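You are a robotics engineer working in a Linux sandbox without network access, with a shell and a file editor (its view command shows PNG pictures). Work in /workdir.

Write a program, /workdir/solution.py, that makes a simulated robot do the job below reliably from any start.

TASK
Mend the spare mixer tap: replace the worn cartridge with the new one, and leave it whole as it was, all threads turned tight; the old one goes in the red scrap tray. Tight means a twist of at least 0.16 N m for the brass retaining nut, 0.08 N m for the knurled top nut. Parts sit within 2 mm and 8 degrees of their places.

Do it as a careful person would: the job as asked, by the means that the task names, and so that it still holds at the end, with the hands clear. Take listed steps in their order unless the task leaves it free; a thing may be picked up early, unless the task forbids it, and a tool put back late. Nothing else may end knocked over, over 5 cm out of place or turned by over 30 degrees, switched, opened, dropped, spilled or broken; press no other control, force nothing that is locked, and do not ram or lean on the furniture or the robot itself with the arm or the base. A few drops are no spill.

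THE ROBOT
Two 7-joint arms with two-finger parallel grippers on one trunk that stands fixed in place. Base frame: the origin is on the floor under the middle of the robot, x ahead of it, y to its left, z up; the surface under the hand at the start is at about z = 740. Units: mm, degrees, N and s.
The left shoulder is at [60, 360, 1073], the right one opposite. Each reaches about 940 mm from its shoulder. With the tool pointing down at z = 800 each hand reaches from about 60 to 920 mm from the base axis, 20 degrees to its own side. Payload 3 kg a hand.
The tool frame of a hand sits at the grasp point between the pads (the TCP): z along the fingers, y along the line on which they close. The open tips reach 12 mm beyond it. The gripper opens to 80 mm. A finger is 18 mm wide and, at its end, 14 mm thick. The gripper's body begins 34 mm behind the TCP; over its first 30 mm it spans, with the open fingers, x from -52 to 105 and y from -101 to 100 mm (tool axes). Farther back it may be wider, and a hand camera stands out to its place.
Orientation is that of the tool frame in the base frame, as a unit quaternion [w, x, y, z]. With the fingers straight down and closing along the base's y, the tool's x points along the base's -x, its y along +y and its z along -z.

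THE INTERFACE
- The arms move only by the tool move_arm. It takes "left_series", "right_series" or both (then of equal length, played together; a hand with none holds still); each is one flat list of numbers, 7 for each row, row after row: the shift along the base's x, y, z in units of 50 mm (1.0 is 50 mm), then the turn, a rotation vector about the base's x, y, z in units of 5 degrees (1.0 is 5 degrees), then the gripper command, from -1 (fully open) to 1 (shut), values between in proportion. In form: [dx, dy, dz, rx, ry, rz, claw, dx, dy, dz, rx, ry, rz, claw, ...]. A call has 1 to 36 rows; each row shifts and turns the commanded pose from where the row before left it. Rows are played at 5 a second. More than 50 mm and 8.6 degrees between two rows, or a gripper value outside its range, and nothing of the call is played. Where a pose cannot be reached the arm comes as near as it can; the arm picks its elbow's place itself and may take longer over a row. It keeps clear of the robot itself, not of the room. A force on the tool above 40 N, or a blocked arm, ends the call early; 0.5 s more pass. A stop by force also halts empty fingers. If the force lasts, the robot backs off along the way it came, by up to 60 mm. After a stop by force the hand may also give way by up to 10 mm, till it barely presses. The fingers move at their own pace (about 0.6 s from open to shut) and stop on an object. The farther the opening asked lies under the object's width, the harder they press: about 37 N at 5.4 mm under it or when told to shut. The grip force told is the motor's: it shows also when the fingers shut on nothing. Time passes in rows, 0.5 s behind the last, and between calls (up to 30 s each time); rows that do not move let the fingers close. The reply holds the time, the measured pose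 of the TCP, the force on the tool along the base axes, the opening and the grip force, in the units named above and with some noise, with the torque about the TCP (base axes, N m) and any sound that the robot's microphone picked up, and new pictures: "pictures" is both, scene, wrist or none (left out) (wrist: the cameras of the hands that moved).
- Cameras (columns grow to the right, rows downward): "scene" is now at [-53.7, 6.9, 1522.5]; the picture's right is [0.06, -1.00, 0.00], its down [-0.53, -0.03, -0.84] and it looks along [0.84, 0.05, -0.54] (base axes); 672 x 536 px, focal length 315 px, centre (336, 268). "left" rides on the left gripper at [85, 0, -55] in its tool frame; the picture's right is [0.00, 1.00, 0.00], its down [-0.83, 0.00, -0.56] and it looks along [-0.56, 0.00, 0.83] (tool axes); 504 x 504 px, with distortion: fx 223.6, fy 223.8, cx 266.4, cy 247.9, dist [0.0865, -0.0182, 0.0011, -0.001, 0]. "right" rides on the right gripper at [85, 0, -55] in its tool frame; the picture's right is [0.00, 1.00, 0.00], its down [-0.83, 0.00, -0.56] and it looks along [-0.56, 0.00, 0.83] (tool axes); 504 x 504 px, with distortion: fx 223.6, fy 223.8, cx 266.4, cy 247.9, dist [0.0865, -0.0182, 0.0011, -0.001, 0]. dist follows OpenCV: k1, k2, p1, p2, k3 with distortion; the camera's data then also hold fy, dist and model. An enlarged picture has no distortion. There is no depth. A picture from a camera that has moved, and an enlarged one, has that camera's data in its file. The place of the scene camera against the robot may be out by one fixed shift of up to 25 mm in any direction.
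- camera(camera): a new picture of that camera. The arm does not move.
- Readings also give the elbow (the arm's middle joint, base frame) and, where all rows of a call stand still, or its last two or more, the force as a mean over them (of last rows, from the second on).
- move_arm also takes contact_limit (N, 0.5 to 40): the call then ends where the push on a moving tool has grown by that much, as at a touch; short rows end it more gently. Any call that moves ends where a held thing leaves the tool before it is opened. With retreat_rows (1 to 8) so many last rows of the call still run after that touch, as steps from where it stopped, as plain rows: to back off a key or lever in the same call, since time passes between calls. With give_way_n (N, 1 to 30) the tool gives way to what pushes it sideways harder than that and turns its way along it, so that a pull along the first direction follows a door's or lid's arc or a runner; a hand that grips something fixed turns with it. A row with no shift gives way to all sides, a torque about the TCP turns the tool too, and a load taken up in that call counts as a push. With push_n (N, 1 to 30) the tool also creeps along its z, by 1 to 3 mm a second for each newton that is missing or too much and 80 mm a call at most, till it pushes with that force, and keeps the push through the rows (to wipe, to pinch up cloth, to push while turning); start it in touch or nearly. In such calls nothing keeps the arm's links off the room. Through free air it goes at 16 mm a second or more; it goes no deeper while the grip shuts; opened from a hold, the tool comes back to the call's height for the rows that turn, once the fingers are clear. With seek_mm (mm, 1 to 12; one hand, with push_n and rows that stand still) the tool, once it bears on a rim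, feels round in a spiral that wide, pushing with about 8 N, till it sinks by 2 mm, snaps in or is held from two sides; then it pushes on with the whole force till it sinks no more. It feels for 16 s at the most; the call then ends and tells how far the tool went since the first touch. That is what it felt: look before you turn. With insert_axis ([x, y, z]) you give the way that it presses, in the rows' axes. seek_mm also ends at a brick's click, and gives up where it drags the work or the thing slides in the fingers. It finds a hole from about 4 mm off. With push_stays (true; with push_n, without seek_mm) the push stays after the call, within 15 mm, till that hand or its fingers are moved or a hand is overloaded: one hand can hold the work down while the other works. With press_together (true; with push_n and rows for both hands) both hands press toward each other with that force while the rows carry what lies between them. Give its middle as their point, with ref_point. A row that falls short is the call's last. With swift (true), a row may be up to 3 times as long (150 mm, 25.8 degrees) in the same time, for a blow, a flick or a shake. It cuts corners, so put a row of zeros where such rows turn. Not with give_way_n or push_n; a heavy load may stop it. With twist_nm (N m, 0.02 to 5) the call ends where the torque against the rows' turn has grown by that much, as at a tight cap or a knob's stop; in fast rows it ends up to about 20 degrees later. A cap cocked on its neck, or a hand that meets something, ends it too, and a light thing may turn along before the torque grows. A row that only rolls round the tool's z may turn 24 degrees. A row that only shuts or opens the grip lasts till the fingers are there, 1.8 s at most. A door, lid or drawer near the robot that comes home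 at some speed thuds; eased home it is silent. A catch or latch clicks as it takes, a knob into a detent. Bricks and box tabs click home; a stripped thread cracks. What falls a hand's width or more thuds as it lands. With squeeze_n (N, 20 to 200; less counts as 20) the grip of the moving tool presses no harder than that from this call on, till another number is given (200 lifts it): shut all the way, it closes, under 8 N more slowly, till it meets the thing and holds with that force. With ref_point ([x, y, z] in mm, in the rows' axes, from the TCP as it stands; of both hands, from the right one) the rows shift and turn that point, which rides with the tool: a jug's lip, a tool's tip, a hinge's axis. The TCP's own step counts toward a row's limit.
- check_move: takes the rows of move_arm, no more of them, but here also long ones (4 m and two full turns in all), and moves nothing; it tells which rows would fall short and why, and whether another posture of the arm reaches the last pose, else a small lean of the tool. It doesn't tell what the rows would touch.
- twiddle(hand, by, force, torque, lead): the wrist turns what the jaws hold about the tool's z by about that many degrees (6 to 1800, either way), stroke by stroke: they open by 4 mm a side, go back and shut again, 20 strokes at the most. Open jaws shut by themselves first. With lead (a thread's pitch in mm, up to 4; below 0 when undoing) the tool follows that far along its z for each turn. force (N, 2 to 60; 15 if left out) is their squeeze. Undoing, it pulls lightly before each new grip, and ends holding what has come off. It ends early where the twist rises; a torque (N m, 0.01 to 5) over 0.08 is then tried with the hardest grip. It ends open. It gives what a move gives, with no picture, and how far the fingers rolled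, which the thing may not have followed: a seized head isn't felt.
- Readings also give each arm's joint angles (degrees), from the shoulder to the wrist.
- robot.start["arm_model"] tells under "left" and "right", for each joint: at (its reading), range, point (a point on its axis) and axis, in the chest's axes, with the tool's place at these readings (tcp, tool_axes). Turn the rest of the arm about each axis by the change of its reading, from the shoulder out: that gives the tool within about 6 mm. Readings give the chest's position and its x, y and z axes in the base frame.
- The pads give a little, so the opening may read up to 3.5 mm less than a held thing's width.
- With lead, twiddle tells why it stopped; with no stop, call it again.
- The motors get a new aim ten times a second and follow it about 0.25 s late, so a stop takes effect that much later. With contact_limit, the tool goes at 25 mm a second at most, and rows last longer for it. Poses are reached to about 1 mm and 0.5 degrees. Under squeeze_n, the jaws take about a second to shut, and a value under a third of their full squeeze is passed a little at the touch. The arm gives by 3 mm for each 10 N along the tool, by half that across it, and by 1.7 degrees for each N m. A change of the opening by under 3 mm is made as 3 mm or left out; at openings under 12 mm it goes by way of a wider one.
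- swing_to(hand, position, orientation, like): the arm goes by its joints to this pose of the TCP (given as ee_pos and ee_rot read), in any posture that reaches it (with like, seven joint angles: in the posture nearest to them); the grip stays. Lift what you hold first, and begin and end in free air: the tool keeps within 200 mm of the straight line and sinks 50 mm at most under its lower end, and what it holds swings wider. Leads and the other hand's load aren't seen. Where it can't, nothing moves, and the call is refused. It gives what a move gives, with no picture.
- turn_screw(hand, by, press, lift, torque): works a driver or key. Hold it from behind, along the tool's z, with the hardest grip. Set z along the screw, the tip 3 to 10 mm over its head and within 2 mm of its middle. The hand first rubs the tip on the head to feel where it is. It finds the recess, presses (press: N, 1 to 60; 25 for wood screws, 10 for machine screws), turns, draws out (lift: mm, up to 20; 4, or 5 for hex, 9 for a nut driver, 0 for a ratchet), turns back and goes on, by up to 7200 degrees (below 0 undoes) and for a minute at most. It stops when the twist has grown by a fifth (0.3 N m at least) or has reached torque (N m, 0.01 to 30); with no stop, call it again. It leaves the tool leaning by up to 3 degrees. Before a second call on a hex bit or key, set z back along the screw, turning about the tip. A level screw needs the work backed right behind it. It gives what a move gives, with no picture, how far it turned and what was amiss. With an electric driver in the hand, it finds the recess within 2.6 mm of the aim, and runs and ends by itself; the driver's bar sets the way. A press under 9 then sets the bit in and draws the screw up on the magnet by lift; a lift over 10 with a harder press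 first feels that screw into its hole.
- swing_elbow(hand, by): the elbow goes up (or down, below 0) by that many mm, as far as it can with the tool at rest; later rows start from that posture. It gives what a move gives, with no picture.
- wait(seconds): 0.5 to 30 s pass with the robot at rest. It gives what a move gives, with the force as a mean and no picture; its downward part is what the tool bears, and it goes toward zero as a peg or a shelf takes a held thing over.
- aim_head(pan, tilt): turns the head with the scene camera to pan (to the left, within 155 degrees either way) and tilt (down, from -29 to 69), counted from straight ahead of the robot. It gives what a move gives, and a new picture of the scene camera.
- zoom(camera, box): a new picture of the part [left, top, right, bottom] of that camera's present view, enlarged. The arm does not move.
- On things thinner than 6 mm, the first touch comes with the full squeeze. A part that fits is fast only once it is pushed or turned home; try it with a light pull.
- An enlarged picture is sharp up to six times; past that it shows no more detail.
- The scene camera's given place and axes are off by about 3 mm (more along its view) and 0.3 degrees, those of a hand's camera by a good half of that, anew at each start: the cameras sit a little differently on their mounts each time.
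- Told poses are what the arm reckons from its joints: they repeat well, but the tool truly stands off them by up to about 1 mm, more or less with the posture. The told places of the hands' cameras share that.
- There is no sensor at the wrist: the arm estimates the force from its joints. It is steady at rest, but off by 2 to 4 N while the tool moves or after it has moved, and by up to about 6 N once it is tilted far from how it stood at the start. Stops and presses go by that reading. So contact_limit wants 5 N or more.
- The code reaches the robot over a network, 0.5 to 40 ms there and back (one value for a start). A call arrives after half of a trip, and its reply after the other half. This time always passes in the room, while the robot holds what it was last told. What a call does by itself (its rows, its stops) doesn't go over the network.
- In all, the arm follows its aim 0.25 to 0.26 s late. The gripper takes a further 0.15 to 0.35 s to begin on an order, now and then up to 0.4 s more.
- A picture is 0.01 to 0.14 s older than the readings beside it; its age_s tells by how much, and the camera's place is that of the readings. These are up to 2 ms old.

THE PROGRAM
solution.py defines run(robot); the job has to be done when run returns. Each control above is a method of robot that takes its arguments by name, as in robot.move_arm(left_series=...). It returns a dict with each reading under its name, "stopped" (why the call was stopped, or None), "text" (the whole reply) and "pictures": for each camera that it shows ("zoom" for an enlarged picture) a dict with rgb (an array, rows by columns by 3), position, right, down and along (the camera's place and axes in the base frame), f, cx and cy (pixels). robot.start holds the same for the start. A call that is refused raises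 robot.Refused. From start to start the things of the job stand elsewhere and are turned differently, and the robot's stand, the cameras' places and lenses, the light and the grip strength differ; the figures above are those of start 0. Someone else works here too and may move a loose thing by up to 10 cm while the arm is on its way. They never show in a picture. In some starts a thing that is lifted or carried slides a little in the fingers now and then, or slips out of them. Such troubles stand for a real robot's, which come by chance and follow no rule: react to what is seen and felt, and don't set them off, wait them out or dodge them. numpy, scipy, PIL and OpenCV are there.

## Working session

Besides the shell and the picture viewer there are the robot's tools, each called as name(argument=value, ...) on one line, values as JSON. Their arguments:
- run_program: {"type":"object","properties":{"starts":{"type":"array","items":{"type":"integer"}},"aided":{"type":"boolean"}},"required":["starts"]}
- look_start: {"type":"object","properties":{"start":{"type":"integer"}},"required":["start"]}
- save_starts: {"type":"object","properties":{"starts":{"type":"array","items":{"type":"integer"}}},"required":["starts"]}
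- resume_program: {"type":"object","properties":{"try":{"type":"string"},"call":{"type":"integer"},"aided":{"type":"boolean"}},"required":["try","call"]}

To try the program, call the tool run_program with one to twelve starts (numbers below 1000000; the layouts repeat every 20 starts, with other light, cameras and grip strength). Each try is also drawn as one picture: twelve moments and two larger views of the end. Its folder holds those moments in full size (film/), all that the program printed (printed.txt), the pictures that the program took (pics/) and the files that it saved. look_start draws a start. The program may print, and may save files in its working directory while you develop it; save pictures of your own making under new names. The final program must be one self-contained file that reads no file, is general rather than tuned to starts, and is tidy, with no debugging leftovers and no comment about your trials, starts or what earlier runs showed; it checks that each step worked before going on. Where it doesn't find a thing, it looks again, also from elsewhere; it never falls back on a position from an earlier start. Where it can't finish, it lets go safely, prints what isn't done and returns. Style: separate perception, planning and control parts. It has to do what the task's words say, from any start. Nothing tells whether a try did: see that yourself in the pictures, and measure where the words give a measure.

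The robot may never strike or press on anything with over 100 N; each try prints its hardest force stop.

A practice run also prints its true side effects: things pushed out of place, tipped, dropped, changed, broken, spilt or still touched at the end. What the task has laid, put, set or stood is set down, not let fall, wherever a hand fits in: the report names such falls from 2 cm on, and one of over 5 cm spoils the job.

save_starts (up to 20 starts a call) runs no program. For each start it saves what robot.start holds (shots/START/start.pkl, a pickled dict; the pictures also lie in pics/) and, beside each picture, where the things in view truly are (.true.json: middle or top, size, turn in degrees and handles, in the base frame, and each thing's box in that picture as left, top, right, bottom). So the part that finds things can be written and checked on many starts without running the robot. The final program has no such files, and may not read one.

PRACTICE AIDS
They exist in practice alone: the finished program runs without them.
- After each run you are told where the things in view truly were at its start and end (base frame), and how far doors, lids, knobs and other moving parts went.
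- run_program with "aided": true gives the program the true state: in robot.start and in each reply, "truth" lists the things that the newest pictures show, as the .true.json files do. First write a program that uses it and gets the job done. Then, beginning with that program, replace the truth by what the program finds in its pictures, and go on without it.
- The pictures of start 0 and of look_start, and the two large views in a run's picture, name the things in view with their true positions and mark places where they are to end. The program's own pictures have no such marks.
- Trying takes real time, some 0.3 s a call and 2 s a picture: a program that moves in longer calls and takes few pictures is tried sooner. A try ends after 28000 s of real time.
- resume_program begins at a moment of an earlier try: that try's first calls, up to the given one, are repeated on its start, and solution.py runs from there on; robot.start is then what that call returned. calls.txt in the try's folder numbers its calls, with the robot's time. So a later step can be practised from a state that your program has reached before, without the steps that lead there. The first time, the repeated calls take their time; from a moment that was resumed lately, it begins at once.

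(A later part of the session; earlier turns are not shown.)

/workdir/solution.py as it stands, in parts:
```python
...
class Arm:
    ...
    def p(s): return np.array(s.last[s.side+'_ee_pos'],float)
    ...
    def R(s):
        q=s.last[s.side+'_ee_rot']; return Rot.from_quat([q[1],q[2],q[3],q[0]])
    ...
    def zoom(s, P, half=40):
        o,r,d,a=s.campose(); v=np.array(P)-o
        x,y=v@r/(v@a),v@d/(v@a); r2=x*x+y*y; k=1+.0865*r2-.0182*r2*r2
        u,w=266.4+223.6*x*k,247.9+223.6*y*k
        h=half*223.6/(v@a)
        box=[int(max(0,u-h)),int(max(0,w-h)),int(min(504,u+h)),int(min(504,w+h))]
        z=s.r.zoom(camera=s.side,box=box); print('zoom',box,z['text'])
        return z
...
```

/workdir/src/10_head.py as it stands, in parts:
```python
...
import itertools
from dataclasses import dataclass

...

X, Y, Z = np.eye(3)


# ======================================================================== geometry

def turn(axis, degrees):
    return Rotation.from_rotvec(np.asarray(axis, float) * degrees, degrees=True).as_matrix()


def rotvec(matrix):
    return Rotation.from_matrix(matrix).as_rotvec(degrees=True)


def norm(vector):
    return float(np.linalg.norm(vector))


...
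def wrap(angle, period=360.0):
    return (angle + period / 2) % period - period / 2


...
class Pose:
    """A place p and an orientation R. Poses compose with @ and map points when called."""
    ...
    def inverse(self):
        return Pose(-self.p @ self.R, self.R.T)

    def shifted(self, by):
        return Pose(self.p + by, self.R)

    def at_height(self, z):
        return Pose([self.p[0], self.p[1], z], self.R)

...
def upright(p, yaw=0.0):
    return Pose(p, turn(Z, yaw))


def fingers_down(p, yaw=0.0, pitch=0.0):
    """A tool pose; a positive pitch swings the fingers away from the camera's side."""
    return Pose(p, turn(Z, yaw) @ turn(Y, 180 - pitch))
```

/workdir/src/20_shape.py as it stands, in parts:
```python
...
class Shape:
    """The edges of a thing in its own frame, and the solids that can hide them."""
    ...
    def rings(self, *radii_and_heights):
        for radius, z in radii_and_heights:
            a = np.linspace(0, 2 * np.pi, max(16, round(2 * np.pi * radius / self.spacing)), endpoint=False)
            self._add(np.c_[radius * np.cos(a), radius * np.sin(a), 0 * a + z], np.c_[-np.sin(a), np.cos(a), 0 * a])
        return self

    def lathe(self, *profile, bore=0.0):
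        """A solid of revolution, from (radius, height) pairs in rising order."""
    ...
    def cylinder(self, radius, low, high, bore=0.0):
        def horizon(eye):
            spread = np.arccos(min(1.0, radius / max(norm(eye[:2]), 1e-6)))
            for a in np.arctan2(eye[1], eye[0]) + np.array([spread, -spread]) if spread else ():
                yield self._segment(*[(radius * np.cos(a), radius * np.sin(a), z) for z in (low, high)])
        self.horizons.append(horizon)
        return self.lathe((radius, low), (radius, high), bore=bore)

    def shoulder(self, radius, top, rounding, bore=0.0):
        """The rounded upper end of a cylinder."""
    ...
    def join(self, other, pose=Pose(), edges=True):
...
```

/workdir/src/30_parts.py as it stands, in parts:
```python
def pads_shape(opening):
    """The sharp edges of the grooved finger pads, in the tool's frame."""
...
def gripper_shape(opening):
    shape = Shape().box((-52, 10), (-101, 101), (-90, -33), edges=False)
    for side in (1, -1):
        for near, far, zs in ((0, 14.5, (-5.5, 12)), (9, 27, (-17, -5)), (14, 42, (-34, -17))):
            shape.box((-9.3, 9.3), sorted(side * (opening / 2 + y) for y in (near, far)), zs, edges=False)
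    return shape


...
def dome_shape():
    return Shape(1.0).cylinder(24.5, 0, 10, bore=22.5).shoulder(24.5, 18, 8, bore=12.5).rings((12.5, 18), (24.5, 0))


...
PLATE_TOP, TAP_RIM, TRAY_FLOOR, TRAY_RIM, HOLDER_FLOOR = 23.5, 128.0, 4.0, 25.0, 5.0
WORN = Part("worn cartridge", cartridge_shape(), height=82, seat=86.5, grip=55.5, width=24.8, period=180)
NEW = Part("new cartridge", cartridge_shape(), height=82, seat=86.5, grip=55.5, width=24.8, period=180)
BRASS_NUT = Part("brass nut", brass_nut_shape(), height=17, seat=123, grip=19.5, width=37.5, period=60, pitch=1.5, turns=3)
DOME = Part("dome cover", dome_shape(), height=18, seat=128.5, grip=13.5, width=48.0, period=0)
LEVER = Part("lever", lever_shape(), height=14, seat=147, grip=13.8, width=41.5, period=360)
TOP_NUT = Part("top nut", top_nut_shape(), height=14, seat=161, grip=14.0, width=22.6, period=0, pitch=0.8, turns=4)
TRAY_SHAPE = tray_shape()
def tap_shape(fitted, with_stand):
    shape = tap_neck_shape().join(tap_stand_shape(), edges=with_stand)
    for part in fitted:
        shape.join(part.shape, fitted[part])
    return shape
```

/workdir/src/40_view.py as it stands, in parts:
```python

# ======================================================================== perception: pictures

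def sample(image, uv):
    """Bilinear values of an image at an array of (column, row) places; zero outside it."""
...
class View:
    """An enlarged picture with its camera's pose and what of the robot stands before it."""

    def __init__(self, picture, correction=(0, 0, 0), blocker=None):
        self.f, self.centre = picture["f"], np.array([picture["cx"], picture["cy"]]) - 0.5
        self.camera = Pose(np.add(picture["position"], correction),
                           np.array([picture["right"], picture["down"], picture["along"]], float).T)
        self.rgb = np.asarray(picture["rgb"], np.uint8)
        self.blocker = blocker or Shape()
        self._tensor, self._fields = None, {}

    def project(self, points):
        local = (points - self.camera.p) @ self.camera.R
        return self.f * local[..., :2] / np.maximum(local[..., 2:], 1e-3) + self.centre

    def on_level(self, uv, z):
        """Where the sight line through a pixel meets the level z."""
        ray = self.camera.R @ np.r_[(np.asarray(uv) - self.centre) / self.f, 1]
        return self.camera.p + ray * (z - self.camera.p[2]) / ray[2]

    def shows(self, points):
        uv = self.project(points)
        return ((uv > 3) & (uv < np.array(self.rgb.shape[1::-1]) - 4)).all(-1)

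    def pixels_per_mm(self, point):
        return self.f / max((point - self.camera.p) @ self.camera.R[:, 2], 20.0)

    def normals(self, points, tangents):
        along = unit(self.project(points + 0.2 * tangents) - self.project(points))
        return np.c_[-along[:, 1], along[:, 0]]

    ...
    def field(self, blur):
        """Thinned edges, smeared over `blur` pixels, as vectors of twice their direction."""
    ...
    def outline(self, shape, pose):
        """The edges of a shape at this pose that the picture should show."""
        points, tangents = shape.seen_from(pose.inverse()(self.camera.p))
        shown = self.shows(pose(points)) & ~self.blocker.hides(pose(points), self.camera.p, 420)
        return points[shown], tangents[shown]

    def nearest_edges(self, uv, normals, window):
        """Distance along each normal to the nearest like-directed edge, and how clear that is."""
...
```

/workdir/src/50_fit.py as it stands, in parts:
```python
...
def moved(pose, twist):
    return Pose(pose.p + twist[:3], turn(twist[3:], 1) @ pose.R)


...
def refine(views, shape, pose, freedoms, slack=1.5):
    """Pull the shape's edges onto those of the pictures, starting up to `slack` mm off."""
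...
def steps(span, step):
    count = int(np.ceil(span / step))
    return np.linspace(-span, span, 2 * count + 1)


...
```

View /workdir/tmp/m.png

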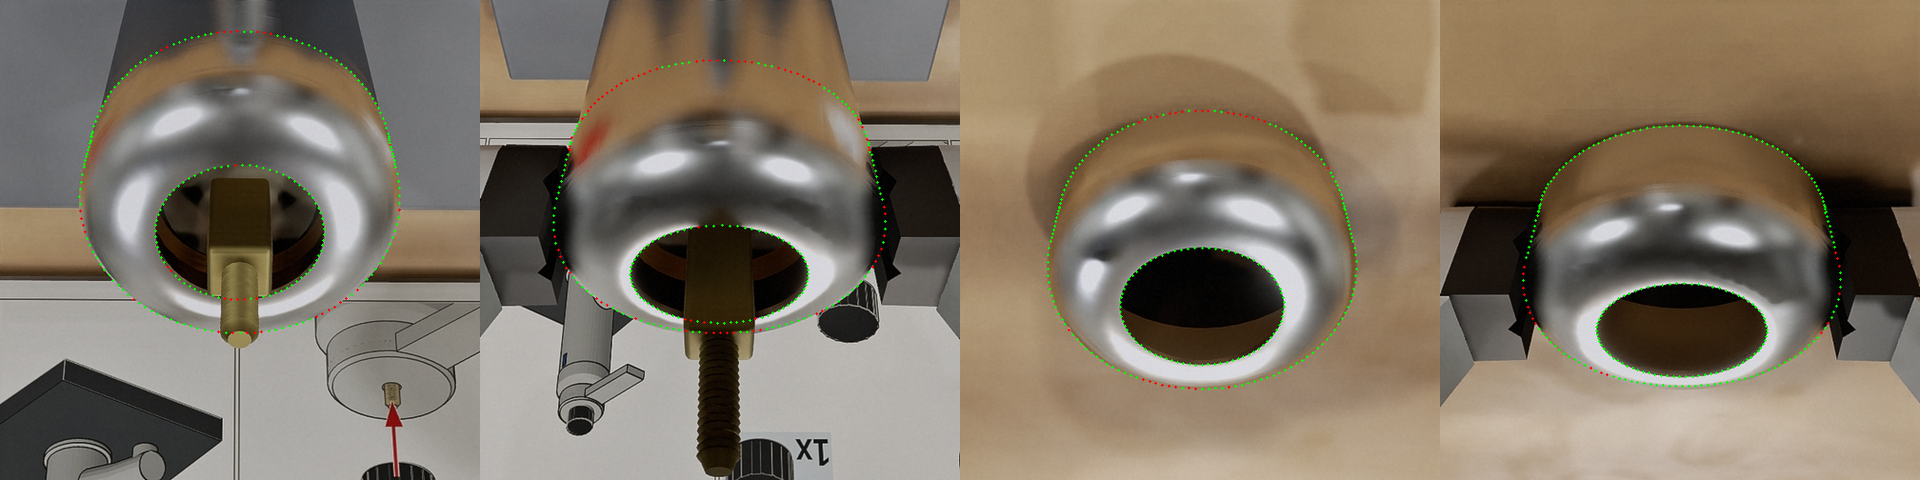

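```bash
cd /workdir && python3 - <<'EOF'
s=open('src/30_parts.py').read()
s=s.replace("""    return Shape(1.0).cylinder(24.5, 0, 10, bore=22.5).shoulder(24.5, 18, 8, bore=12.5).rings((12.5, 18), (24.5, 0))
""","""    shape = Shape(1.0).cylinder(24.5, 0, 10.75, bore=22.5).shoulder(24.5, 15.5, 4.75, bore=16)
    return shape.lathe((19.7, 15.4), (12.6, 18), bore=12.45).rings((12.45, 18), (24.5, 0))
""")
open('src/30_parts.py','w').write(s)
s=open('src/40_view.py').read()
a=s.index("    def __init__(self, picture"); b=s.index("        self._tensor, self._fields")
s=s[:a]+"""    def __init__(self, picture, camera, blocker):
        self.f, self.centre = picture["f"], np.array([picture["cx"], picture["cy"]]) - 0.5
        self.rgb, self.camera, self.blocker = np.asarray(picture["rgb"], np.uint8), camera, blocker
"""+s[b:]
open('src/40_view.py','w').write(s)
s=open('src/10_head.py').read()
s=s.replace("X, Y, Z = np.eye(3)\n",'''X, Y, Z = np.eye(3)


class Trouble(Exception):
    """A step did not work out."""
''')
s=s.replace("from dataclasses import dataclass","from dataclasses import dataclass, field")
open('src/10_head.py','w').write(s)
EOF
cat > src/55_eye.py <<'EOF'


# ======================================================================== perception: recognition

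class Eye:
    """A hand camera. It sits a little off its told place, which the finger pads reveal."""

    def __init__(self, robot, arm):
        self.robot, self.arm, self.lens = robot, arm, robot.start["pictures"][arm.side]
        told = Pose(self.lens["position"], np.array([self.lens[axis] for axis in ("right", "down", "along")]).T)
        self.mount = arm.pose.inverse() @ told

    def calibrate(self):
        self.arm.settle()
        tool, opening = self.arm.pose, self.arm.width
        views = [self.look(tool(side * (opening / 2 + 4) * Y), 22, Shape()) for side in (1, -1)]
        fit = search(views, pads_shape(opening), [tool], [7 * X, 7 * Y, 7 * Z], SHIFTS, step=0.8)
        if fit.score > 0.6:
            self.mount = fit.pose.inverse() @ views[0].camera
        return fit.score > 0.6

    def pixel(self, point):
        x, y, depth = (self.arm.pose @ self.mount).inverse()(point)
        ray = np.array([x, y]) / max(depth, 20.0)
        square, (k1, k2) = min(ray @ ray, 2.0), self.lens.get("dist", (0, 0))[:2]
        return self.lens["f"] * ray * (1 + k1 * square + k2 * square ** 2) + (self.lens["cx"], self.lens["cy"]), depth

    def look(self, point, radius, blocker=None):
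        """A picture of what lies within `radius` of a point, taken with the arm at rest."""
        self.arm.settle()
        size = np.array(self.lens["rgb"].shape[1::-1])
        centre, depth = self.pixel(point)
        half = int(np.clip(radius * self.lens["f"] / max(depth, 20.0), size.min() / 12, size.min() / 2 - 8))
        centre = np.clip(np.round(centre), half, size - half)
        box = [int(edge) for edge in (*(centre - half), *(centre + half))]
        picture = self.robot.zoom(camera=self.arm.side, box=box)["pictures"]["zoom"]
        return View(picture, self.arm.pose @ self.mount, blocker or self.hand_shape(self.arm.load))

    def hand_shape(self, load=None):
        shape = Shape().join(gripper_shape(self.arm.width), self.arm.pose)
        return shape.join(load.shape, self.arm.pose @ self.arm.load_pose) if load else shape

    def held_pose(self):
        """The pose of the held part in the tool's frame, or None if the picture does not show it."""
        self.arm.settle()
        part, tool = self.arm.load, self.arm.pose
        expected, (across, closing, along) = tool @ self.arm.load_pose, tool.R.T
        views = [self.look(expected(part.middle), max(part.width, part.height) / 2 + 12, self.hand_shape())]
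        freedoms = SHIFTS + [np.r_[0, 0, 0, axis] for axis in (closing, expected.R[:, 2])[:2 if part.period else 1]]
        fit = search(views, part.shape, [expected], [2 * across, 2 * along], freedoms, step=1.0)
        if fit.score < SURE:
            swung = [Pose(tool(6 * Z), turn(closing, a)) @ expected.shifted(-tool(6 * Z)) for a in steps(40, 5)]
            fit = best(fit, search(views, part.shape, swung, [9 * across, 12 * along], freedoms, keep=5))
        return tool.inverse() @ fit.pose if fit.score > LIKELY else None


SURE, LIKELY = 0.62, 0.45


def best(*fits):
    return max(fits, key=lambda fit: fit.score)


def sweep(view, shape, poses, radius, step, freedoms=(SHIFT_X, SHIFT_Y, TURN_Z)):
    """The best fit within `radius` of any of the poses on their level; the area is searched in tiles."""
    tile = radius / np.ceil(radius / (25 * step))
    places = np.arange(tile - radius, radius, 2 * tile)
    guesses = [pose.shifted([x, y, 0]) for pose in poses for x in places for y in places]
    return search([view], shape, guesses, [tile * X, tile * Y], freedoms, step, keep=5)


def spun(pose, span, step):
    return [Pose(pose.p, turn(Z, a) @ pose.R) for a in steps(span, step)]


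def is_red(r, g, b):
    return (r > 2.2 * g + 5) & (r > 1.7 * b + 5)


def is_blue(r, g, b):
    return (b > 1.8 * r + 5) & (b > 1.45 * g + 5)


def patches(view, colour, z, smallest, largest):
    """The middles of the coloured patches whose area in square mm would be in range on the level z."""
    mask = colour(*cv2.blur(view.rgb, (3, 3)).astype(float).transpose(2, 0, 1)).astype(np.uint8)
    _, _, stats, centres = cv2.connectedComponentsWithStats(cv2.morphologyEx(mask, cv2.MORPH_CLOSE, np.ones((5, 5))))
    places = [(view.on_level(centre, z), area) for centre, area in zip(centres[1:], stats[1:, cv2.CC_STAT_AREA])]
    return [p for p, area in places if smallest < area / view.pixels_per_mm(p) ** 2 < largest]


def clutter(view, spot, reference):
    """Zero where the picture shows a disc of bare table like that at `reference`, up to 1 elsewhere."""
    disc = np.array([(x, y, 0) for x in steps(48, 2) for y in steps(48, 2) if np.hypot(x, y) <= 48])
    image = np.log(cv2.blur(view.rgb, (5, 5)).astype(np.float32) + 20)
    change = sample(image, view.project(spot + disc)) - np.median(sample(image, view.project(reference + disc)), 0)
    odd = (np.ptp(change, axis=1) > 0.22) | (np.abs(change.mean(1)) > 0.7)
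    return float(np.where(view.shows(spot + disc), odd, 0.3).mean())


def part_freedoms(part):
    return SHIFTS + [TURN_Z] * bool(part.period)


def fit_part(view, part, guess, span=2.5):
    """A part that stands about as guessed, though it may be turned or lean a little."""
    spans, freedoms = [span * X, span * Y, 1.5 * Z], part_freedoms(part)
    fit = search([view], part.shape, [guess], spans, freedoms)
    if fit.score < SURE and part.period:
        fit = best(fit, search([view], part.shape, spun(guess, 30, 3), spans[:2], freedoms))
    leaning = refine([view], part.shape, fit.pose, freedoms + [TURN_X, TURN_Y], slack=2.5)
    return leaning if leaning.score > fit.score + 0.03 or part is LEVER else fit
EOF
cat > src/60_plan.py <<'EOF'


# ======================================================================== planning

TABLE_GUESS = 740.0
REACH = 770.0        # easy level distance from a shoulder, with the fingers down
FINGER_TIPS = 12.0
OVER_TAP = 204.0     # height of the TCP over the tap's foot at which every held part clears the tap
HOVER = 28.0


@dataclass
class Bench:
    """What is known of the things on the table."""
    tap: Pose = None
    tray: Pose = None
    holder: Pose = None
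    fitted: dict = field(default_factory=dict)      # part -> pose in the tap's frame, from the bottom up
    loose: dict = field(default_factory=dict)       # part -> pose in the base frame
    overviews: list = field(default_factory=list)

    @property
    def table(self):
        return self.tap.p[2] if self.tap else TABLE_GUESS

    def obstacles(self):
        """Upright cylinders round all things: centre, radius and height of the top."""
        found = [(pose.p, 100, self.table + TRAY_RIM) for pose in (self.tray, self.holder) if pose]
        for part, pose in self.loose.items():
            points = pose(part.shape.points)
            middle = (points.min(0) + points.max(0)) / 2
            found.append((middle, np.linalg.norm((points - middle)[:, :2], axis=1).max(), points[:, 2].max()))
        if self.tap:
            top = max([TAP_RIM] + [pose.p[2] + part.height for part, pose in self.fitted.items()])
            found += [(self.tap.p, 25, self.table + top), (self.tap.p, 115, self.table + PLATE_TOP),
                      (self.tap(-65 * X), 45, self.table + (top if LEVER in self.fitted else 100))]
        return found


def level_distance(a, b):
    return norm((np.asarray(a) - b)[:2])


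def distance_to_path(point, a, b):
    way = (b - a)[:2]
    return level_distance(point, a + (b - a) * np.clip((point - a)[:2] @ way / max(way @ way, 1e-6), 0, 1))


def plan_route(bench, start, goal, hang):
    """Corners of a path that goes up, over and down, for a hand whose load ends `hang` under the TCP."""
    height = max(start.p[2], goal.p[2])
    if level_distance(start.p, goal.p) > 30:
        height = max([height] + [top + hang + 10 for centre, radius, top in bench.obstacles()
                                 if distance_to_path(centre, start.p, goal.p) < radius + 120])
    return [start.at_height(height), goal.at_height(height), goal]


def survey_poses(side):
    """Places from which a hand camera overlooks the table; side is 1 for the left arm, -1 for the right."""
    return [fingers_down([x, side * y, z], pitch=pitch) for x, y, z, pitch in
            ((660, 250, 1120, 10), (600, 420, 1100, 15), (700, 180, 1150, 25), (560, 250, 1100, 0))]


def rest_pose(side):
    return fingers_down([420, side * 420, 1050])


def tap_viewpoint(tap, aside=0.0):
    return fingers_down(tap([-15, aside, OVER_TAP]), tap.yaw)


def grip_pose(part, pose, facing):
    """The tool pose that takes a standing part from above, turned as near to `facing` as the part allows."""
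    spin = facing - pose.yaw
    spin -= wrap(spin, part.period) if part.period else 0.0
    return pose @ fingers_down(part.grip * Z, spin)


def free_spot(bench, arms):
    """A bare place on the table, in front of the tap, that all of these arms reach."""
    reference = bench.tap(-170 * X)

    def cost(spot):
        crowding = max(radius + 62 - level_distance(centre, spot) for centre, radius, _ in bench.obstacles())
        stretch = max(level_distance(arm.shoulder, spot) for arm in arms)
        return (level_distance(spot, bench.tap.p) + 0.3 * stretch + 30 * max(0, crowding) + 10 * max(0, stretch - REACH + 40)
                + 1500 * min(clutter(view, spot, reference) for view in bench.overviews if view.shows(reference)))
    return min((bench.tap([x, y, 0]) for x in (-200, -230, -260) for y in steps(330, 15)), key=cost)


def split_turn(total, longest):
    """Wrist strokes that add up to `total`, each a multiple of 60 degrees so that flats are met again."""
    count = int(np.ceil(total / (longest // 60 * 60)))
    return [60 * len(share) for share in np.array_split(range(round(total / 60)), count)]
EOF
cat > src/70_arm.py <<'EOF'


# ======================================================================== control

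FULL_OPENING, FULL_SQUEEZE, LIGHT_SQUEEZE = 80.0, 200, 20
GIVE = 0.3           # mm that the arm yields along the tool for each newton


def line(start, end, step, turn_step=8.0):
    shift, spin = end.p - start.p, rotvec(end.R @ start.R.T)
    count = int(np.ceil(max(norm(shift) / step, norm(spin) / turn_step) - 1e-3))
    return [moved(start, np.r_[shift, spin] * (k + 1) / count) for k in range(count)]


def helix(start, degrees, rise=0.0, step=23.0):
    """Rolls round the tool's axis, anticlockwise as seen from behind the hand if positive."""
    count, back = int(np.ceil(abs(degrees) / step)), -start.R[:, 2]
    return [moved(start, np.r_[back * rise, back * degrees] * (k + 1) / count) for k in range(count)]


class Arm:
    """One arm. Rows are steps of the commanded pose, so that is tracked beside the readings."""

    def __init__(self, robot, side):
        self.robot, self.side, self.reply = robot, side, robot.start
        model = robot.start["arm_model"][side]
        self.shoulder = robot.start["chest position"] + np.array(model["point"][0]) @ robot.start["chest axes"]
        self.sign, self.wrist_range = np.sign(self.shoulder[1]), model["range"][-1]
        self.aim, self.opening, self.at_rest = self.pose, FULL_OPENING, True
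        self.load, self.load_pose = None, None

    def reading(self, name):
        return self.reply[f"{self.side}_{name}"]

    @property
    def pose(self):
        return Pose(self.reading("ee_pos"), Rotation.from_quat(np.roll(self.reading("ee_rot"), -1)).as_matrix())

    @property
    def width(self):
        return self.reading("width")

    @property
    def wrist(self):
        return self.reading("joint angles")[-1]

    @property
    def roll_room(self):
        """How far the wrist can still roll anticlockwise and clockwise."""
        return self.wrist_range[1] - 12 - self.wrist, self.wrist - self.wrist_range[0] - 12

    @property
    def hang(self):
        return max(FINGER_TIPS, self.load_pose(self.load.shape.points)[:, 2].max() if self.load else 0)

    def play(self, plan, **options):
        """Run through poses and jaw openings; tells whether a limit among the options ended that early."""
        for first in range(0, len(plan), 36):
            rows, aim = [], self.aim
            for entry in plan[first:first + 36]:
                goal, self.opening = (entry, self.opening) if isinstance(entry, Pose) else (aim, entry)
                rows += [*(goal.p - aim.p) / 50, *rotvec(goal.R @ aim.R.T) / 5, 1 - 2 * self.opening / FULL_OPENING]
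                aim = goal
            self.reply = self.robot.move_arm(**{f"{self.side}_series": [float(x) for x in rows]}, **options)
            stopped = self.reply["stopped"] or ""
            self.aim, self.at_rest = self.pose if stopped else aim, False
            if self.load and (self.width < self.load_width - 6 or "left the tool" in stopped):
                lost, self.load = self.load, None
                raise Trouble(f"the {lost.name} slipped out of the fingers")
            if stopped and "asked" not in stopped:
                raise Trouble(f"the {self.side} arm was stopped: {stopped}")
            if stopped:
                return True
        return False

    def settle(self):
        """Let the arm come to rest in free air, and bring the tracked aim in line with the reading."""
        if not self.at_rest:
            self.reply, self.at_rest = self.robot.wait(seconds=0.5), True
            error = np.r_[self.pose.p - self.aim.p, rotvec(self.pose.R @ self.aim.R.T)]
            self.aim = moved(self.aim, error * (1.0 if np.abs(error).max() > 1.2 else 0.4))

    def go(self, *corners, opening=None):
        plan, start = [] if opening is None else [opening], self.aim
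        for corner in corners:
            plan, start = plan + line(start, corner, 35 if self.load else 48), corner
        self.play(plan)

    def feel(self, goal, limit, step=4.0):
        """Go slowly to the goal; tells whether a push of `limit` stopped the hand on the way."""
        return self.play(line(self.aim, goal, step, turn_step=3.0), contact_limit=limit)

    def roll(self, degrees, rise=0.0, step=23.0, **options):
        return self.play(helix(self.aim, degrees, rise, step), **options)

    def shut_on(self, part, pose, squeeze=FULL_SQUEEZE):
        self.play([0.0], squeeze_n=squeeze)
        if abs(self.width - part.width) > 2.5:
            raise Trouble(f"the fingers shut to {self.width:.1f} mm, which is not the {part.name}")
        self.load, self.load_pose, self.load_width = part, self.pose.inverse() @ pose, self.width

    def let_go(self, then=()):
        self.load = None
        self.play([min(FULL_OPENING, self.width + 14), *then])

    def regrip(self, degrees, place=None):
        """Open, roll the wrist, and shut again on the same nut."""
        start = self.aim if place is None else Pose(place, self.aim.R)
        self.play([self.load.width + 13, *line(self.aim, start, 10), *helix(start, degrees), 0.0])
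        if abs(self.width - self.load.width) > 2.5:
            raise Trouble(f"the fingers did not find the {self.load.name} again")

    def draw_out(self, height, limit):
        """Lift the load straight up, gently at first; tells whether it came."""
        first = self.aim.shifted(min(limit * GIVE + 6, height - self.aim.p[2]) * Z)
        return not self.play(line(self.aim, first, 1.5) + line(first, first.at_height(height), 5), contact_limit=limit)


def unscrew(arm, height):
    """Turn the gripped nut off its thread and lift it to the given height."""
    nut, angle = arm.load, 0.0
    lead, high = nut.pitch / 360, min(arm.roll_room[0], 90)
    for total in (360 * nut.turns, 360, 360, 360):
        for stroke in split_turn(total, high - angle + arm.roll_room[1]):
            if arm.roll(high - angle, (high - angle) * lead, twist_nm=0.9):
                raise Trouble(f"the {nut.name} does not turn")
            arm.regrip(-stroke)
            angle = high - stroke
        arm.roll(45 - angle, (45 - angle) * lead + 0.5, twist_nm=0.9)
        angle, rest = 45, arm.aim
        if arm.draw_out(height, 10):
            return
        arm.feel(rest, 10)
    raise Trouble(f"the {nut.name} does not come off its thread")


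def screw_on(arm, seated):
    """Turn the nut, which rests on its thread, down till it is tight; `seated` is the TCP's place then."""
    nut, turned = arm.load, 0.0
    total, lead = 360 * nut.turns, nut.pitch / 360
    arm.play([arm.aim.shifted(-1.2 * Z)], squeeze_n=LIGHT_SQUEEZE if nut is TOP_NUT else FULL_SQUEEZE)
    free = total - 50
    while turned < total + 500:
        if arm.roll_room[1] < (20 if turned < free else 100):
            arm.regrip(arm.roll_room[0] // 60 * 60, seated + lead * max(0, total - turned) * Z)
        if turned >= free and nut is TOP_NUT:
            arm.load = None
            arm.reply = arm.robot.twiddle(hand=arm.side, by=500, force=15, torque=0.14, lead=nut.pitch)
            arm.aim = arm.pose
            return
        stroke = min(arm.roll_room[1], free - turned if turned < free else 200)
        sink = min(stroke * lead, max(0, arm.aim.p[2] - seated[2] + 0.5))
        if arm.roll(-stroke, -sink, 23 if turned < free else 8, twist_nm=0.5):
            return
        turned += stroke
    raise Trouble(f"the {nut.name} does not get tight")
EOF
cat > src/80_job.py <<'EOF'


# ======================================================================== the job

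class Job:
    def __init__(self, robot):
        self.robot = robot
        self.arms = [Arm(robot, side) for side in ("left", "right")]
        self.eyes = {arm: Eye(robot, arm) for arm in self.arms}
        self.worker, self.helper = self.arms
        self.bench = Bench(fitted={part: Pose(part.seat * Z) for part in (WORN, BRASS_NUT, DOME, LEVER, TOP_NUT)})

    def travel(self, arm, goal, opening=None):
        arm.go(*plan_route(self.bench, arm.aim, goal, arm.hang), opening=opening)

    # ---------------------------------------------------------------- looking

    def survey(self):
        bench, uncalibrated = self.bench, set(self.arms)
        for poses in zip(*(survey_poses(arm.sign) for arm in self.arms)):
            views = {}
            for arm, pose in zip(self.arms, poses):
                arm.go(pose)
                if arm in uncalibrated and self.eyes[arm].calibrate():
                    uncalibrated.remove(arm)
                views[arm] = self.eyes[arm].look(pose.at_height(bench.table).p + 60 * X, 330)
            bench.overviews += views.values()
            if not bench.tap:
                shape = tap_shape(bench.fitted, True)
                fit = best(*(sweep(view, shape, spun(Pose(view.on_level(view.middle, bench.table)), 30, 6), 350, 7,
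                                   SHIFTS + [TURN_Z]) for view in views.values()))
                bench.tap = fit.pose if fit.score > LIKELY else None
            for arm, view in views.items():
                bench.tray = bench.tray or self.spot_tray(arm, view)
                bench.holder = bench.holder or self.spot_spare(arm, view)
            if bench.tap and bench.tray and bench.holder and not uncalibrated:
                bench.loose[NEW] = bench.holder
                self.worker, self.helper = sorted(self.arms, key=lambda arm: level_distance(arm.shoulder, bench.tap.p)
                                                  + level_distance(arm.shoulder, bench.holder.p))
                self.helper.go(rest_pose(self.helper.sign))
                return
        raise Trouble("the tap, the new cartridge or the scrap tray is not to be seen")

    def spot_tray(self, arm, overview):
        for place in patches(overview, is_red, self.bench.table + TRAY_RIM / 2, 9000, 40000):
            guess = Pose(place).at_height(self.bench.table)
            fit = sweep(self.eyes[arm].look(place, 150), TRAY_SHAPE, spun(guess, 90, 4), 40, 4)
            if fit.score > LIKELY:
                return fit.pose

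    def spot_spare(self, arm, overview):
        for place in patches(overview, is_blue, self.bench.table + 30, 200, 3500):
            guess = Pose(place).at_height(self.bench.table + HOLDER_FLOOR)
            fit = sweep(self.eyes[arm].look(place, 90), NEW.shape, spun(guess, 90, 15), 30, 2)
            if fit.score > LIKELY:
                return fit.pose

    def find_tap(self):
        """Hover by the tap and measure where it stands; gives the close picture of its top."""
        arm, bench = self.worker, self.bench
        eye, whole = self.eyes[arm], tap_shape(bench.fitted, True)
        for _ in range(4):
            self.travel(arm, tap_viewpoint(bench.tap, 50 * arm.sign if arm.load else 0), None if arm.load else 66)
            view = eye.look(bench.tap(50 * Z), 115)
            fit = search([view], whole, [bench.tap], [4 * X, 4 * Y, 4 * Z], SHIFTS + [TURN_Z], step=2)
            if fit.score < LIKELY:
                fit = search([view], whole, spun(bench.tap, 4, 2), [15 * X, 15 * Y, 15 * Z], SHIFTS + [TURN_Z], step=3)
            if fit.score < LIKELY:
                fit = sweep(eye.look(bench.tap.p, 300), whole, spun(bench.tap, 40, 4), 130, 5)
            if fit.score < LIKELY:
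                continue
            shift, bench.tap = norm(fit.pose.p - bench.tap.p), fit.pose
            if shift < 15:
                view = eye.look(bench.tap(150 * Z), 40)
                fit = search([view], tap_shape(bench.fitted, False), [bench.tap], [2 * X, 2 * Y, 2 * Z], SHIFTS, step=1)
                if fit.score > 0.3:
                    bench.tap = fit.pose
                    return view
        raise Trouble("the tap is not to be seen")

    def inspect(self, part):
        """Measure the topmost part on the tap."""
        bench = self.bench
        view = self.find_tap()
        others = {other: pose for other, pose in bench.fitted.items() if other is not part}
        view.blocker.join(tap_shape(others, False), bench.tap)
        guess = bench.tap @ bench.fitted[part]
        fit = fit_part(view, part, guess)
        if part is LEVER:
            fit = best(fit, fit_part(view, part, Pose(guess.p, bench.tap.R @ turn(Y, -5))))
        if fit.score < LIKELY:
            raise Trouble(f"the {part.name} is not to be seen on the tap")
        bench.fitted[part] = bench.tap.inverse() @ fit.pose
        return fit.pose

    def find_loose(self, arm, part):
        bench, eye = self.bench, self.eyes[arm]
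        for _ in range(4):
            known = bench.loose[part]
            self.travel(arm, grip_pose(part, upright(known.p, known.yaw), bench.tap.yaw).at_height(known.p[2] + part.height + HOVER + 4), 66)
            fit = fit_part(eye.look(known(part.middle), max(part.width, part.height) / 2 + 18), part, known, span=9)
            if fit.score > LIKELY:
                bench.loose[part] = fit.pose
                return fit.pose
            self.travel(arm, fingers_down(known.p + [-20, 0, 190], bench.tap.yaw))
            poses = spun(known, part.period / 2, 4 if part is LEVER else 10)
            fit = sweep(eye.look(known.p, 170), part.shape, poses, 130, 2.6)
            if fit.score > LIKELY:
                bench.loose[part] = fit.pose
        raise Trouble(f"the {part.name} is not to be seen")

    def find_tray(self, arm):
        bench = self.bench
        for _ in range(3):
            self.travel(arm, fingers_down(bench.tray.p + [-70, 0, 210]))
            tray = self.spot_tray(arm, self.eyes[arm].look(bench.tray.p, 260))
            if tray:
                bench.tray = tray
                return tray
        raise Trouble("the scrap tray is not to be seen")

    def check_load(self, arm):
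        pose = self.eyes[arm].held_pose()
        if pose is None:
            raise Trouble(f"the {arm.load.name} is not to be seen in the fingers")
        arm.load_pose = pose

    # ---------------------------------------------------------------- handling

    def grasp(self, arm, part, pose, squeeze=FULL_SQUEEZE):
        grip = grip_pose(part, pose, self.bench.tap.yaw)
        arm.go(grip @ Pose(-(part.height - part.grip + FINGER_TIPS + 8) * Z))
        arm.settle()
        if arm.feel(grip, 10) and norm(arm.pose.p - grip.p) > 2:
            raise Trouble(f"the fingers met something on the way to the {part.name}")
        arm.shut_on(part, pose, squeeze)

    def pick_up(self, arm, part):
        self.grasp(arm, part, self.find_loose(arm, part))
        if not arm.draw_out(arm.aim.p[2] + 22, 15):
            raise Trouble(f"the {part.name} is stuck")
        del self.bench.loose[part]

    def set_down(self, arm, place):
        part = arm.load
        self.travel(arm, fingers_down(place + (arm.hang + HOVER) * Z, self.bench.tap.yaw))
        self.check_load(arm)
        rest = upright(place, (arm.pose @ arm.load_pose).yaw)
        goal = rest @ arm.load_pose.inverse()
        if arm.feel(goal.shifted(2.5 * Z), 10, 5) or not arm.feel(goal.shifted(-5 * Z), 6, 0.8):
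            raise Trouble(f"the {part.name} did not come to stand where it should")
        self.bench.loose[part] = rest
        arm.let_go()
        arm.go(arm.aim.shifted((part.height - part.grip + HOVER) * Z))

    def take_off(self, part):
        arm, bench = self.worker, self.bench
        self.grasp(arm, part, self.inspect(part))
        if part.pitch:
            unscrew(arm, bench.table + OVER_TAP)
        elif not arm.draw_out(bench.table + OVER_TAP, 21):
            raise Trouble(f"the {part.name} does not come off")
        del bench.fitted[part]

    def put_on(self, part):
        arm, bench = self.worker, self.bench
        self.find_tap()
        self.check_load(arm)
        spin = (bench.tap.inverse() @ arm.pose @ arm.load_pose).yaw
        seat = upright(part.seat * Z, spin - wrap(spin, part.period) if part.period else spin)
        goal = bench.tap @ seat @ arm.load_pose.inverse()
        arm.go(goal.at_height(arm.aim.p[2]))
        arm.settle()
        wrist, thread = arm.wrist, part.pitch * part.turns
        arm.feel(goal.shifted((thread + 4) * Z), 12, 3)
        if part.pitch:
            arm.feel(goal.shifted(-2 * Z), 6, 0.8)
            if arm.pose.p[2] - goal.p[2] > thread + 2:
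                raise Trouble(f"the {part.name} does not go on")
            screw_on(arm, bench.tap((part.seat + part.grip) * Z))
        else:
            force = 12 if part is LEVER else 30
            arm.feel(goal.shifted(-(force * GIVE + 5) * Z), force, 1.0)
        bench.fitted[part] = seat
        arm.let_go()
        arm.go(arm.aim.at_height(bench.table + OVER_TAP))
        arm.roll(wrist - arm.wrist)
        self.inspect(part)
        if abs(bench.fitted[part].p[2] - part.seat) > 1.5:
            raise Trouble(f"the {part.name} is not home")

    def scrap(self):
        arm, bench = self.worker, self.bench
        if level_distance(arm.shoulder, bench.tray.p) > REACH:
            self.set_down(arm, free_spot(bench, self.arms))
            self.travel(arm, fingers_down(bench.holder.p + [-100, 0, OVER_TAP], bench.tap.yaw))
            arm = self.helper
            self.pick_up(arm, WORN)
        self.set_down(arm, self.find_tray(arm)(TRAY_FLOOR * Z))
        if arm is self.helper:
            self.travel(arm, rest_pose(arm.sign))

    def run(self):
        self.survey()
        for part in (TOP_NUT, LEVER, DOME, BRASS_NUT):
            self.take_off(part)
            self.set_down(self.worker, free_spot(self.bench, [self.worker]))
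        self.take_off(WORN)
        self.scrap()
        for part in (NEW, BRASS_NUT, DOME, LEVER, TOP_NUT):
            self.pick_up(self.worker, part)
            self.put_on(part)
        self.travel(self.worker, rest_pose(self.worker.sign))


def run(robot):
    Job(robot).run()
EOF
python3 - <<'EOF'
s=open('/workdir/src/40_view.py').read()
s=s.replace("        self._tensor, self._fields = None, {}\n","        self.middle = np.array(self.rgb.shape[1::-1]) / 2\n        self._tensor, self._fields = None, {}\n")
s=s.replace("(uv < np.array(self.rgb.shape[1::-1]) - 4)","(uv < 2 * self.middle - 4)")
open('/workdir/src/40_view.py','w').write(s)
EOF
cat > dev/wrap.py <<'EOF'

# ---- development wrapper
import pickle, time, traceback, os
np.set_printoptions(precision=2, suppress=True, linewidth=200)
_LOG=None; _REPLAY=None; _HOOK=None
def L(*a):
    print(*a,file=_LOG); _LOG.flush()
def PS(p): return 'None' if p is None else f'{p.p} yaw {p.yaw:.1f} tilt {min(p.tilt,180-p.tilt):.1f}'
class _Robot:
    def __init__(s,r):
        s.r=r; s.Refused=r.Refused; s.n=0; s.tape=[]; s.old=[]; s.start=r.start
        if _REPLAY:
            d,n=_REPLAY; T=pickle.load(open(f'/workdir/runs/{d}/tape.pkl','rb')); s.start=T[0]; s.old=T[1:n+1]
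        s.tape.append(s.start)
    def __getattr__(s,name):
        def f(**k):
            if s.old:
                nm,kk,r=s.old.pop(0); assert nm==name,(s.n,nm,name)
                if name=='zoom':
                    z=dict(r['pictures']['zoom']); z['rgb']=cv2.imdecode(z['rgb'],1); r=dict(r,pictures={'zoom':z})
            else: r=getattr(s.r,name)(**k)
            s.n+=1
            if name=='zoom':
                z=dict(r['pictures']['zoom']); z['rgb']=cv2.imencode('.png',np.asarray(z['rgb'],np.uint8))[1]; s.tape.append((name,k,dict(r,pictures={'zoom':z})))
                View.count=s.n; View.truth=r.get('truth')
                return r
            s.tape.append((name,k,r))
            if name=='check_move': L(s.n,name,r['text'][:200]); return r
            sides=[x for x in('left','right') if x+'_series' in k or k.get('hand')==x] or s.sides; s.sides=sides
            for h in sides:
                q=Pose(r[h+'_ee_pos'],Rotation.from_quat(np.roll(r[h+'_ee_rot'],-1)).as_matrix())
                extra=[l[:110] for l in r['text'].split('\n') if not l.startswith(('left_','right_','clock','chest','head pan','left joints','right joints','stops so'))]
                L(f'  {s.n} {name[:4]} {h[0]} n{len(k.get(h+"_series",[]))//7}',{a:b for a,b in k.items() if 'series' not in a and a!='seconds'} or '','t',r['clock'],PS(q),'q7',r[h+'_joint angles'][-1],'F',r[h+'_ft_force'],'Tz',r[h+'_torque'][2],'w',r[h+'_width'],'g',r[h+'_grip_force'],extra or '')
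            return r
        return f
_vi=View.__init__
def _init(s,*a):
    _vi(s,*a); s.n=View.count
View.__init__=_init
_k=[0]
def _draw(view,shape,pose,text):
    im=view.rgb.copy(); p,t=view.outline(shape,pose)
    if len(p):
        P=pose(p); uv=view.project(P); d,w=view.nearest_edges(uv,view.normals(P,t@pose.R.T),2)
        for (u,v),ww in zip(uv,w): cv2.circle(im,(int(round(u)),int(round(v))),1,(0,255,0) if ww>.3 else (255,0,0),-1)
    cv2.putText(im,text,(4,498),0,.5,(0,255,255),1); _k[0]+=1
    cv2.imwrite(f'o{view.n:03d}_{_k[0]:03d}.jpg',im[...,::-1])
_search=search
def search(views,shape,guesses,*a,**k):
    import sys
    t=time.process_time(); f=_search(views,shape,guesses,*a,**k); who=sys._getframe(1).f_code.co_name+'<'+sys._getframe(2).f_code.co_name
    L(f'    #{views[0].n} {who} score {f.score:.2f}',PS(f.pose),f'({len(guesses)} guesses {time.process_time()-t:.1f}s)')
    _draw(views[0],shape,f.pose,f'{who} {f.score:.2f}'); return f
def _trace(cls,name):
    fn=getattr(cls,name)
    def g(s,*a,**k):
        tag=name+' '+' '.join(getattr(x,'name',getattr(x,'side','')) for x in a)
        if name not in('check_load','find_tap','inspect','find_loose'): L('>',tag)
        if _HOOK: _HOOK(s,name,a)
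        try: r=fn(s,*a,**k)
        except Trouble as e: L('!',tag,e); raise
        if name=='check_load': L('   = held',a[0].load.name,a[0].load_pose.p,rotvec(turn(Y,180)@a[0].load_pose.R))
        if name=='inspect' and a[0] in s.bench.fitted: L('   = seat',a[0].name,PS(s.bench.fitted[a[0]]))
        return r
    setattr(cls,name,g)
for _n,_f in list(vars(Job).items()):
    if callable(_f) and _n not in('__init__','travel','run'): _trace(Job,_n)
_run=run
def run(robot):
    global _LOG
    _LOG=open('log.txt','w'); r=_Robot(robot)
    try: _run(r)
    except Exception: e=traceback.format_exc(); L(e); print(e[-300:])
    finally: pickle.dump(r.tape,open('tape.pkl','wb'))
EOF
cat > build.sh <<'EOF'
#!/bin/bash
# build.sh [final | dev [extra.py] ]
cd /workdir
if [ "$1" = final ]; then cat src/*.py > solution.py; else cat src/*.py dev/wrap.py $2 > solution.py; fi
python3 -m py_compile solution.py && python3 -c "import solution" && wc -l solution.py
EOF
chmod +x build.sh; cat > dev/x.py <<'EOF'
def _HOOK(s,name,a):
    if name=='grasp': raise SystemError('stop')
EOF
./build.sh dev dev/x.py
```

```text
1134 solution.py
```

run_program(starts=[2,3,4,8], aided=true)

```text
start 2: the program ran to its end; ended at 47 s after 17 calls; force stops 0; side effects: none; picture: runs/015_start2/film.png
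truly, at the start (base frame, mm): spare mixer tap middle [799.0, 135.0, 813.0], turned -92.0 degrees; new cartridge middle [824.0, 402.0, 795.0], turned -81.0 degrees; tap lever middle [778.0, 136.0, 907.0], turned -92.0 degrees; dome cover middle [810.0, 135.0, 887.0], turned -92.0 degrees; knurled top nut middle [810.0, 135.0, 917.0], turned -92.0 degrees; red scrap tray top [806.0, -174.0, 753.0], turned -99.0 degrees; scrap tray middle [806.0, -174.0, 762.0], turned -99.0 degrees
truly, at the end (base frame, mm): spare mixer tap middle [799.0, 135.0, 813.0], turned -92.0 degrees; new cartridge middle [824.0, 402.0, 795.0], turned -81.0 degrees; tap lever middle [778.0, 136.0, 907.0], turned -92.0 degrees; dome cover middle [810.0, 135.0, 887.0], turned -92.0 degrees; knurled top nut middle [810.0, 135.0, 917.0], turned -92.0 degrees; red scrap tray top [806.0, -174.0, 753.0], turned -99.0 degrees; leaflet middle [1043.0, 142.0, 882.0], turned -91.0 degrees
    ~~~~~~~~~~^^^^^^^^^^^^^^^^^^^^^^^^^^^^^^^
  File "solution.py", line 1117, in g
    if _HOOK: _HOOK(s,name,a)
              ~~~~~^^^^^^^^^^
  File "solution.py", line 1134, in _HOOK
    if name=='grasp': raise SystemError('stop')
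                      ^^^^^^^^^^^^^^^^^^^^^^^^^
SystemError: stop

start 3: the program ran to its end; ended at 45 s after 17 calls; force stops 0; side effects: none; picture: runs/015_start3/film.png
truly, at the start (base frame, mm): spare mixer tap middle [734.0, 190.0, 800.0], turned -91.0 degrees; new cartridge middle [747.0, 453.0, 782.0], turned -90.0 degrees; tap lever middle [713.0, 190.0, 894.0], turned -91.0 degrees; dome cover middle [745.0, 189.0, 873.0], turned -91.0 degrees; knurled top nut middle [745.0, 189.0, 904.0], turned -91.0 degrees; red scrap tray top [750.0, -121.0, 740.0], turned -72.0 degrees; scrap tray middle [750.0, -121.0, 749.0], turned -72.0 degrees
truly, at the end (base frame, mm): spare mixer tap middle [734.0, 190.0, 800.0], turned -91.0 degrees; new cartridge middle [747.0, 453.0, 782.0], turned -90.0 degrees; tap lever middle [713.0, 190.0, 894.0], turned -91.0 degrees; dome cover middle [745.0, 189.0, 873.0], turned -91.0 degrees; knurled top nut middle [745.0, 189.0, 904.0], turned -91.0 degrees; red scrap tray top [750.0, -121.0, 740.0], turned -72.0 degrees; leaflet middle [974.0, 188.0, 869.0], turned -92.0 degrees; spares tray middle [747.0, 453.0, 745.0], turned -90.0 degrees; scrap tray middle [750.0, -121.0, 749.0], turned -72.0 degrees
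    ~~~~~~~~~~^^^^^^^^^^^^^^^^^^^^^^^^^^^^^^^
  File "solution.py", line 1117, in g
    if _HOOK: _HOOK(s,name,a)
              ~~~~~^^^^^^^^^^
  File "solution.py", line 1134, in _HOOK
    if name=='grasp': raise SystemError('stop')
                      ^^^^^^^^^^^^^^^^^^^^^^^^^
SystemError: stop

start 4: the program ran to its end; ended at 45 s after 17 calls; force stops 0; side effects: none; picture: runs/015_start4/film.png
truly, at the start (base frame, mm): spare mixer tap middle [812.0, 121.0, 794.0], turned -95.0 degrees; new cartridge middle [844.0, 381.0, 776.0], turned -92.0 degrees; tap lever middle [791.0, 123.0, 887.0], turned -95.0 degrees; dome cover middle [823.0, 120.0, 867.0], turned -95.0 degrees; knurled top nut middle [823.0, 120.0, 898.0], turned -95.0 degrees; red scrap tray top [811.0, -179.0, 734.0], turned -113.0 degrees; scrap tray middle [811.0, -179.0, 742.0], turned -113.0 degrees
truly, at the end (base frame, mm): spare mixer tap middle [812.0, 121.0, 794.0], turned -95.0 degrees; new cartridge middle [844.0, 381.0, 776.0], turned -92.0 degrees; tap lever middle [791.0, 123.0, 887.0], turned -95.0 degrees; dome cover middle [823.0, 120.0, 867.0], turned -95.0 degrees; knurled top nut middle [823.0, 120.0, 898.0], turned -95.0 degrees; red scrap tray top [811.0, -179.0, 734.0], turned -113.0 degrees; leaflet middle [1054.0, 108.0, 863.0], turned -95.0 degrees
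    ~~~~~~~~~~^^^^^^^^^^^^^^^^^^^^^^^^^^^^^^^
  File "solution.py", line 1117, in g
    if _HOOK: _HOOK(s,name,a)
              ~~~~~^^^^^^^^^^
  File "solution.py", line 1134, in _HOOK
    if name=='grasp': raise SystemError('stop')
                      ^^^^^^^^^^^^^^^^^^^^^^^^^
SystemError: stop

start 8: the program ran to its end; ended at 44 s after 17 calls; force stops 0; side effects: none; picture: runs/015_start8/film.png
truly, at the start (base frame, mm): spare mixer tap middle [687.0, 71.0, 809.0], turned -92.0 degrees; new cartridge middle [711.0, 342.0, 791.0], turned -88.0 degrees; tap lever middle [666.0, 72.0, 902.0], turned -92.0 degrees; dome cover middle [698.0, 71.0, 882.0], turned -92.0 degrees; knurled top nut middle [698.0, 71.0, 913.0], turned -92.0 degrees; red scrap tray top [703.0, -237.0, 749.0], turned -105.0 degrees; spares tray middle [711.0, 342.0, 754.0], turned -88.0 degrees; scrap tray middle [703.0, -237.0, 758.0], turned -105.0 degrees
truly, at the end (base frame, mm): spare mixer tap middle [687.0, 71.0, 809.0], turned -92.0 degrees; new cartridge middle [711.0, 342.0, 791.0], turned -88.0 degrees; tap lever middle [666.0, 72.0, 902.0], turned -92.0 degrees; dome cover middle [698.0, 71.0, 882.0], turned -92.0 degrees; knurled top nut middle [698.0, 71.0, 913.0], turned -92.0 degrees; red scrap tray top [703.0, -237.0, 749.0], turned -105.0 degrees; leaflet middle [931.0, 82.0, 878.0], turned -93.0 degrees; spares tray middle [711.0, 342.0, 754.0], turned -88.0 degrees; scrap tray middle [703.0, -237.0, 758.0], turned -105.0 degrees
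    ~~~~~~~~~~^^^^^^^^^^^^^^^^^^^^^^^^^^^^^^^
  File "solution.py", line 1117, in g
    if _HOOK: _HOOK(s,name,a)
              ~~~~~^^^^^^^^^^
  File "solution.py", line 1134, in _HOOK
    if name=='grasp': raise SystemError('stop')
                      ^^^^^^^^^^^^^^^^^^^^^^^^^
SystemError: stop
```

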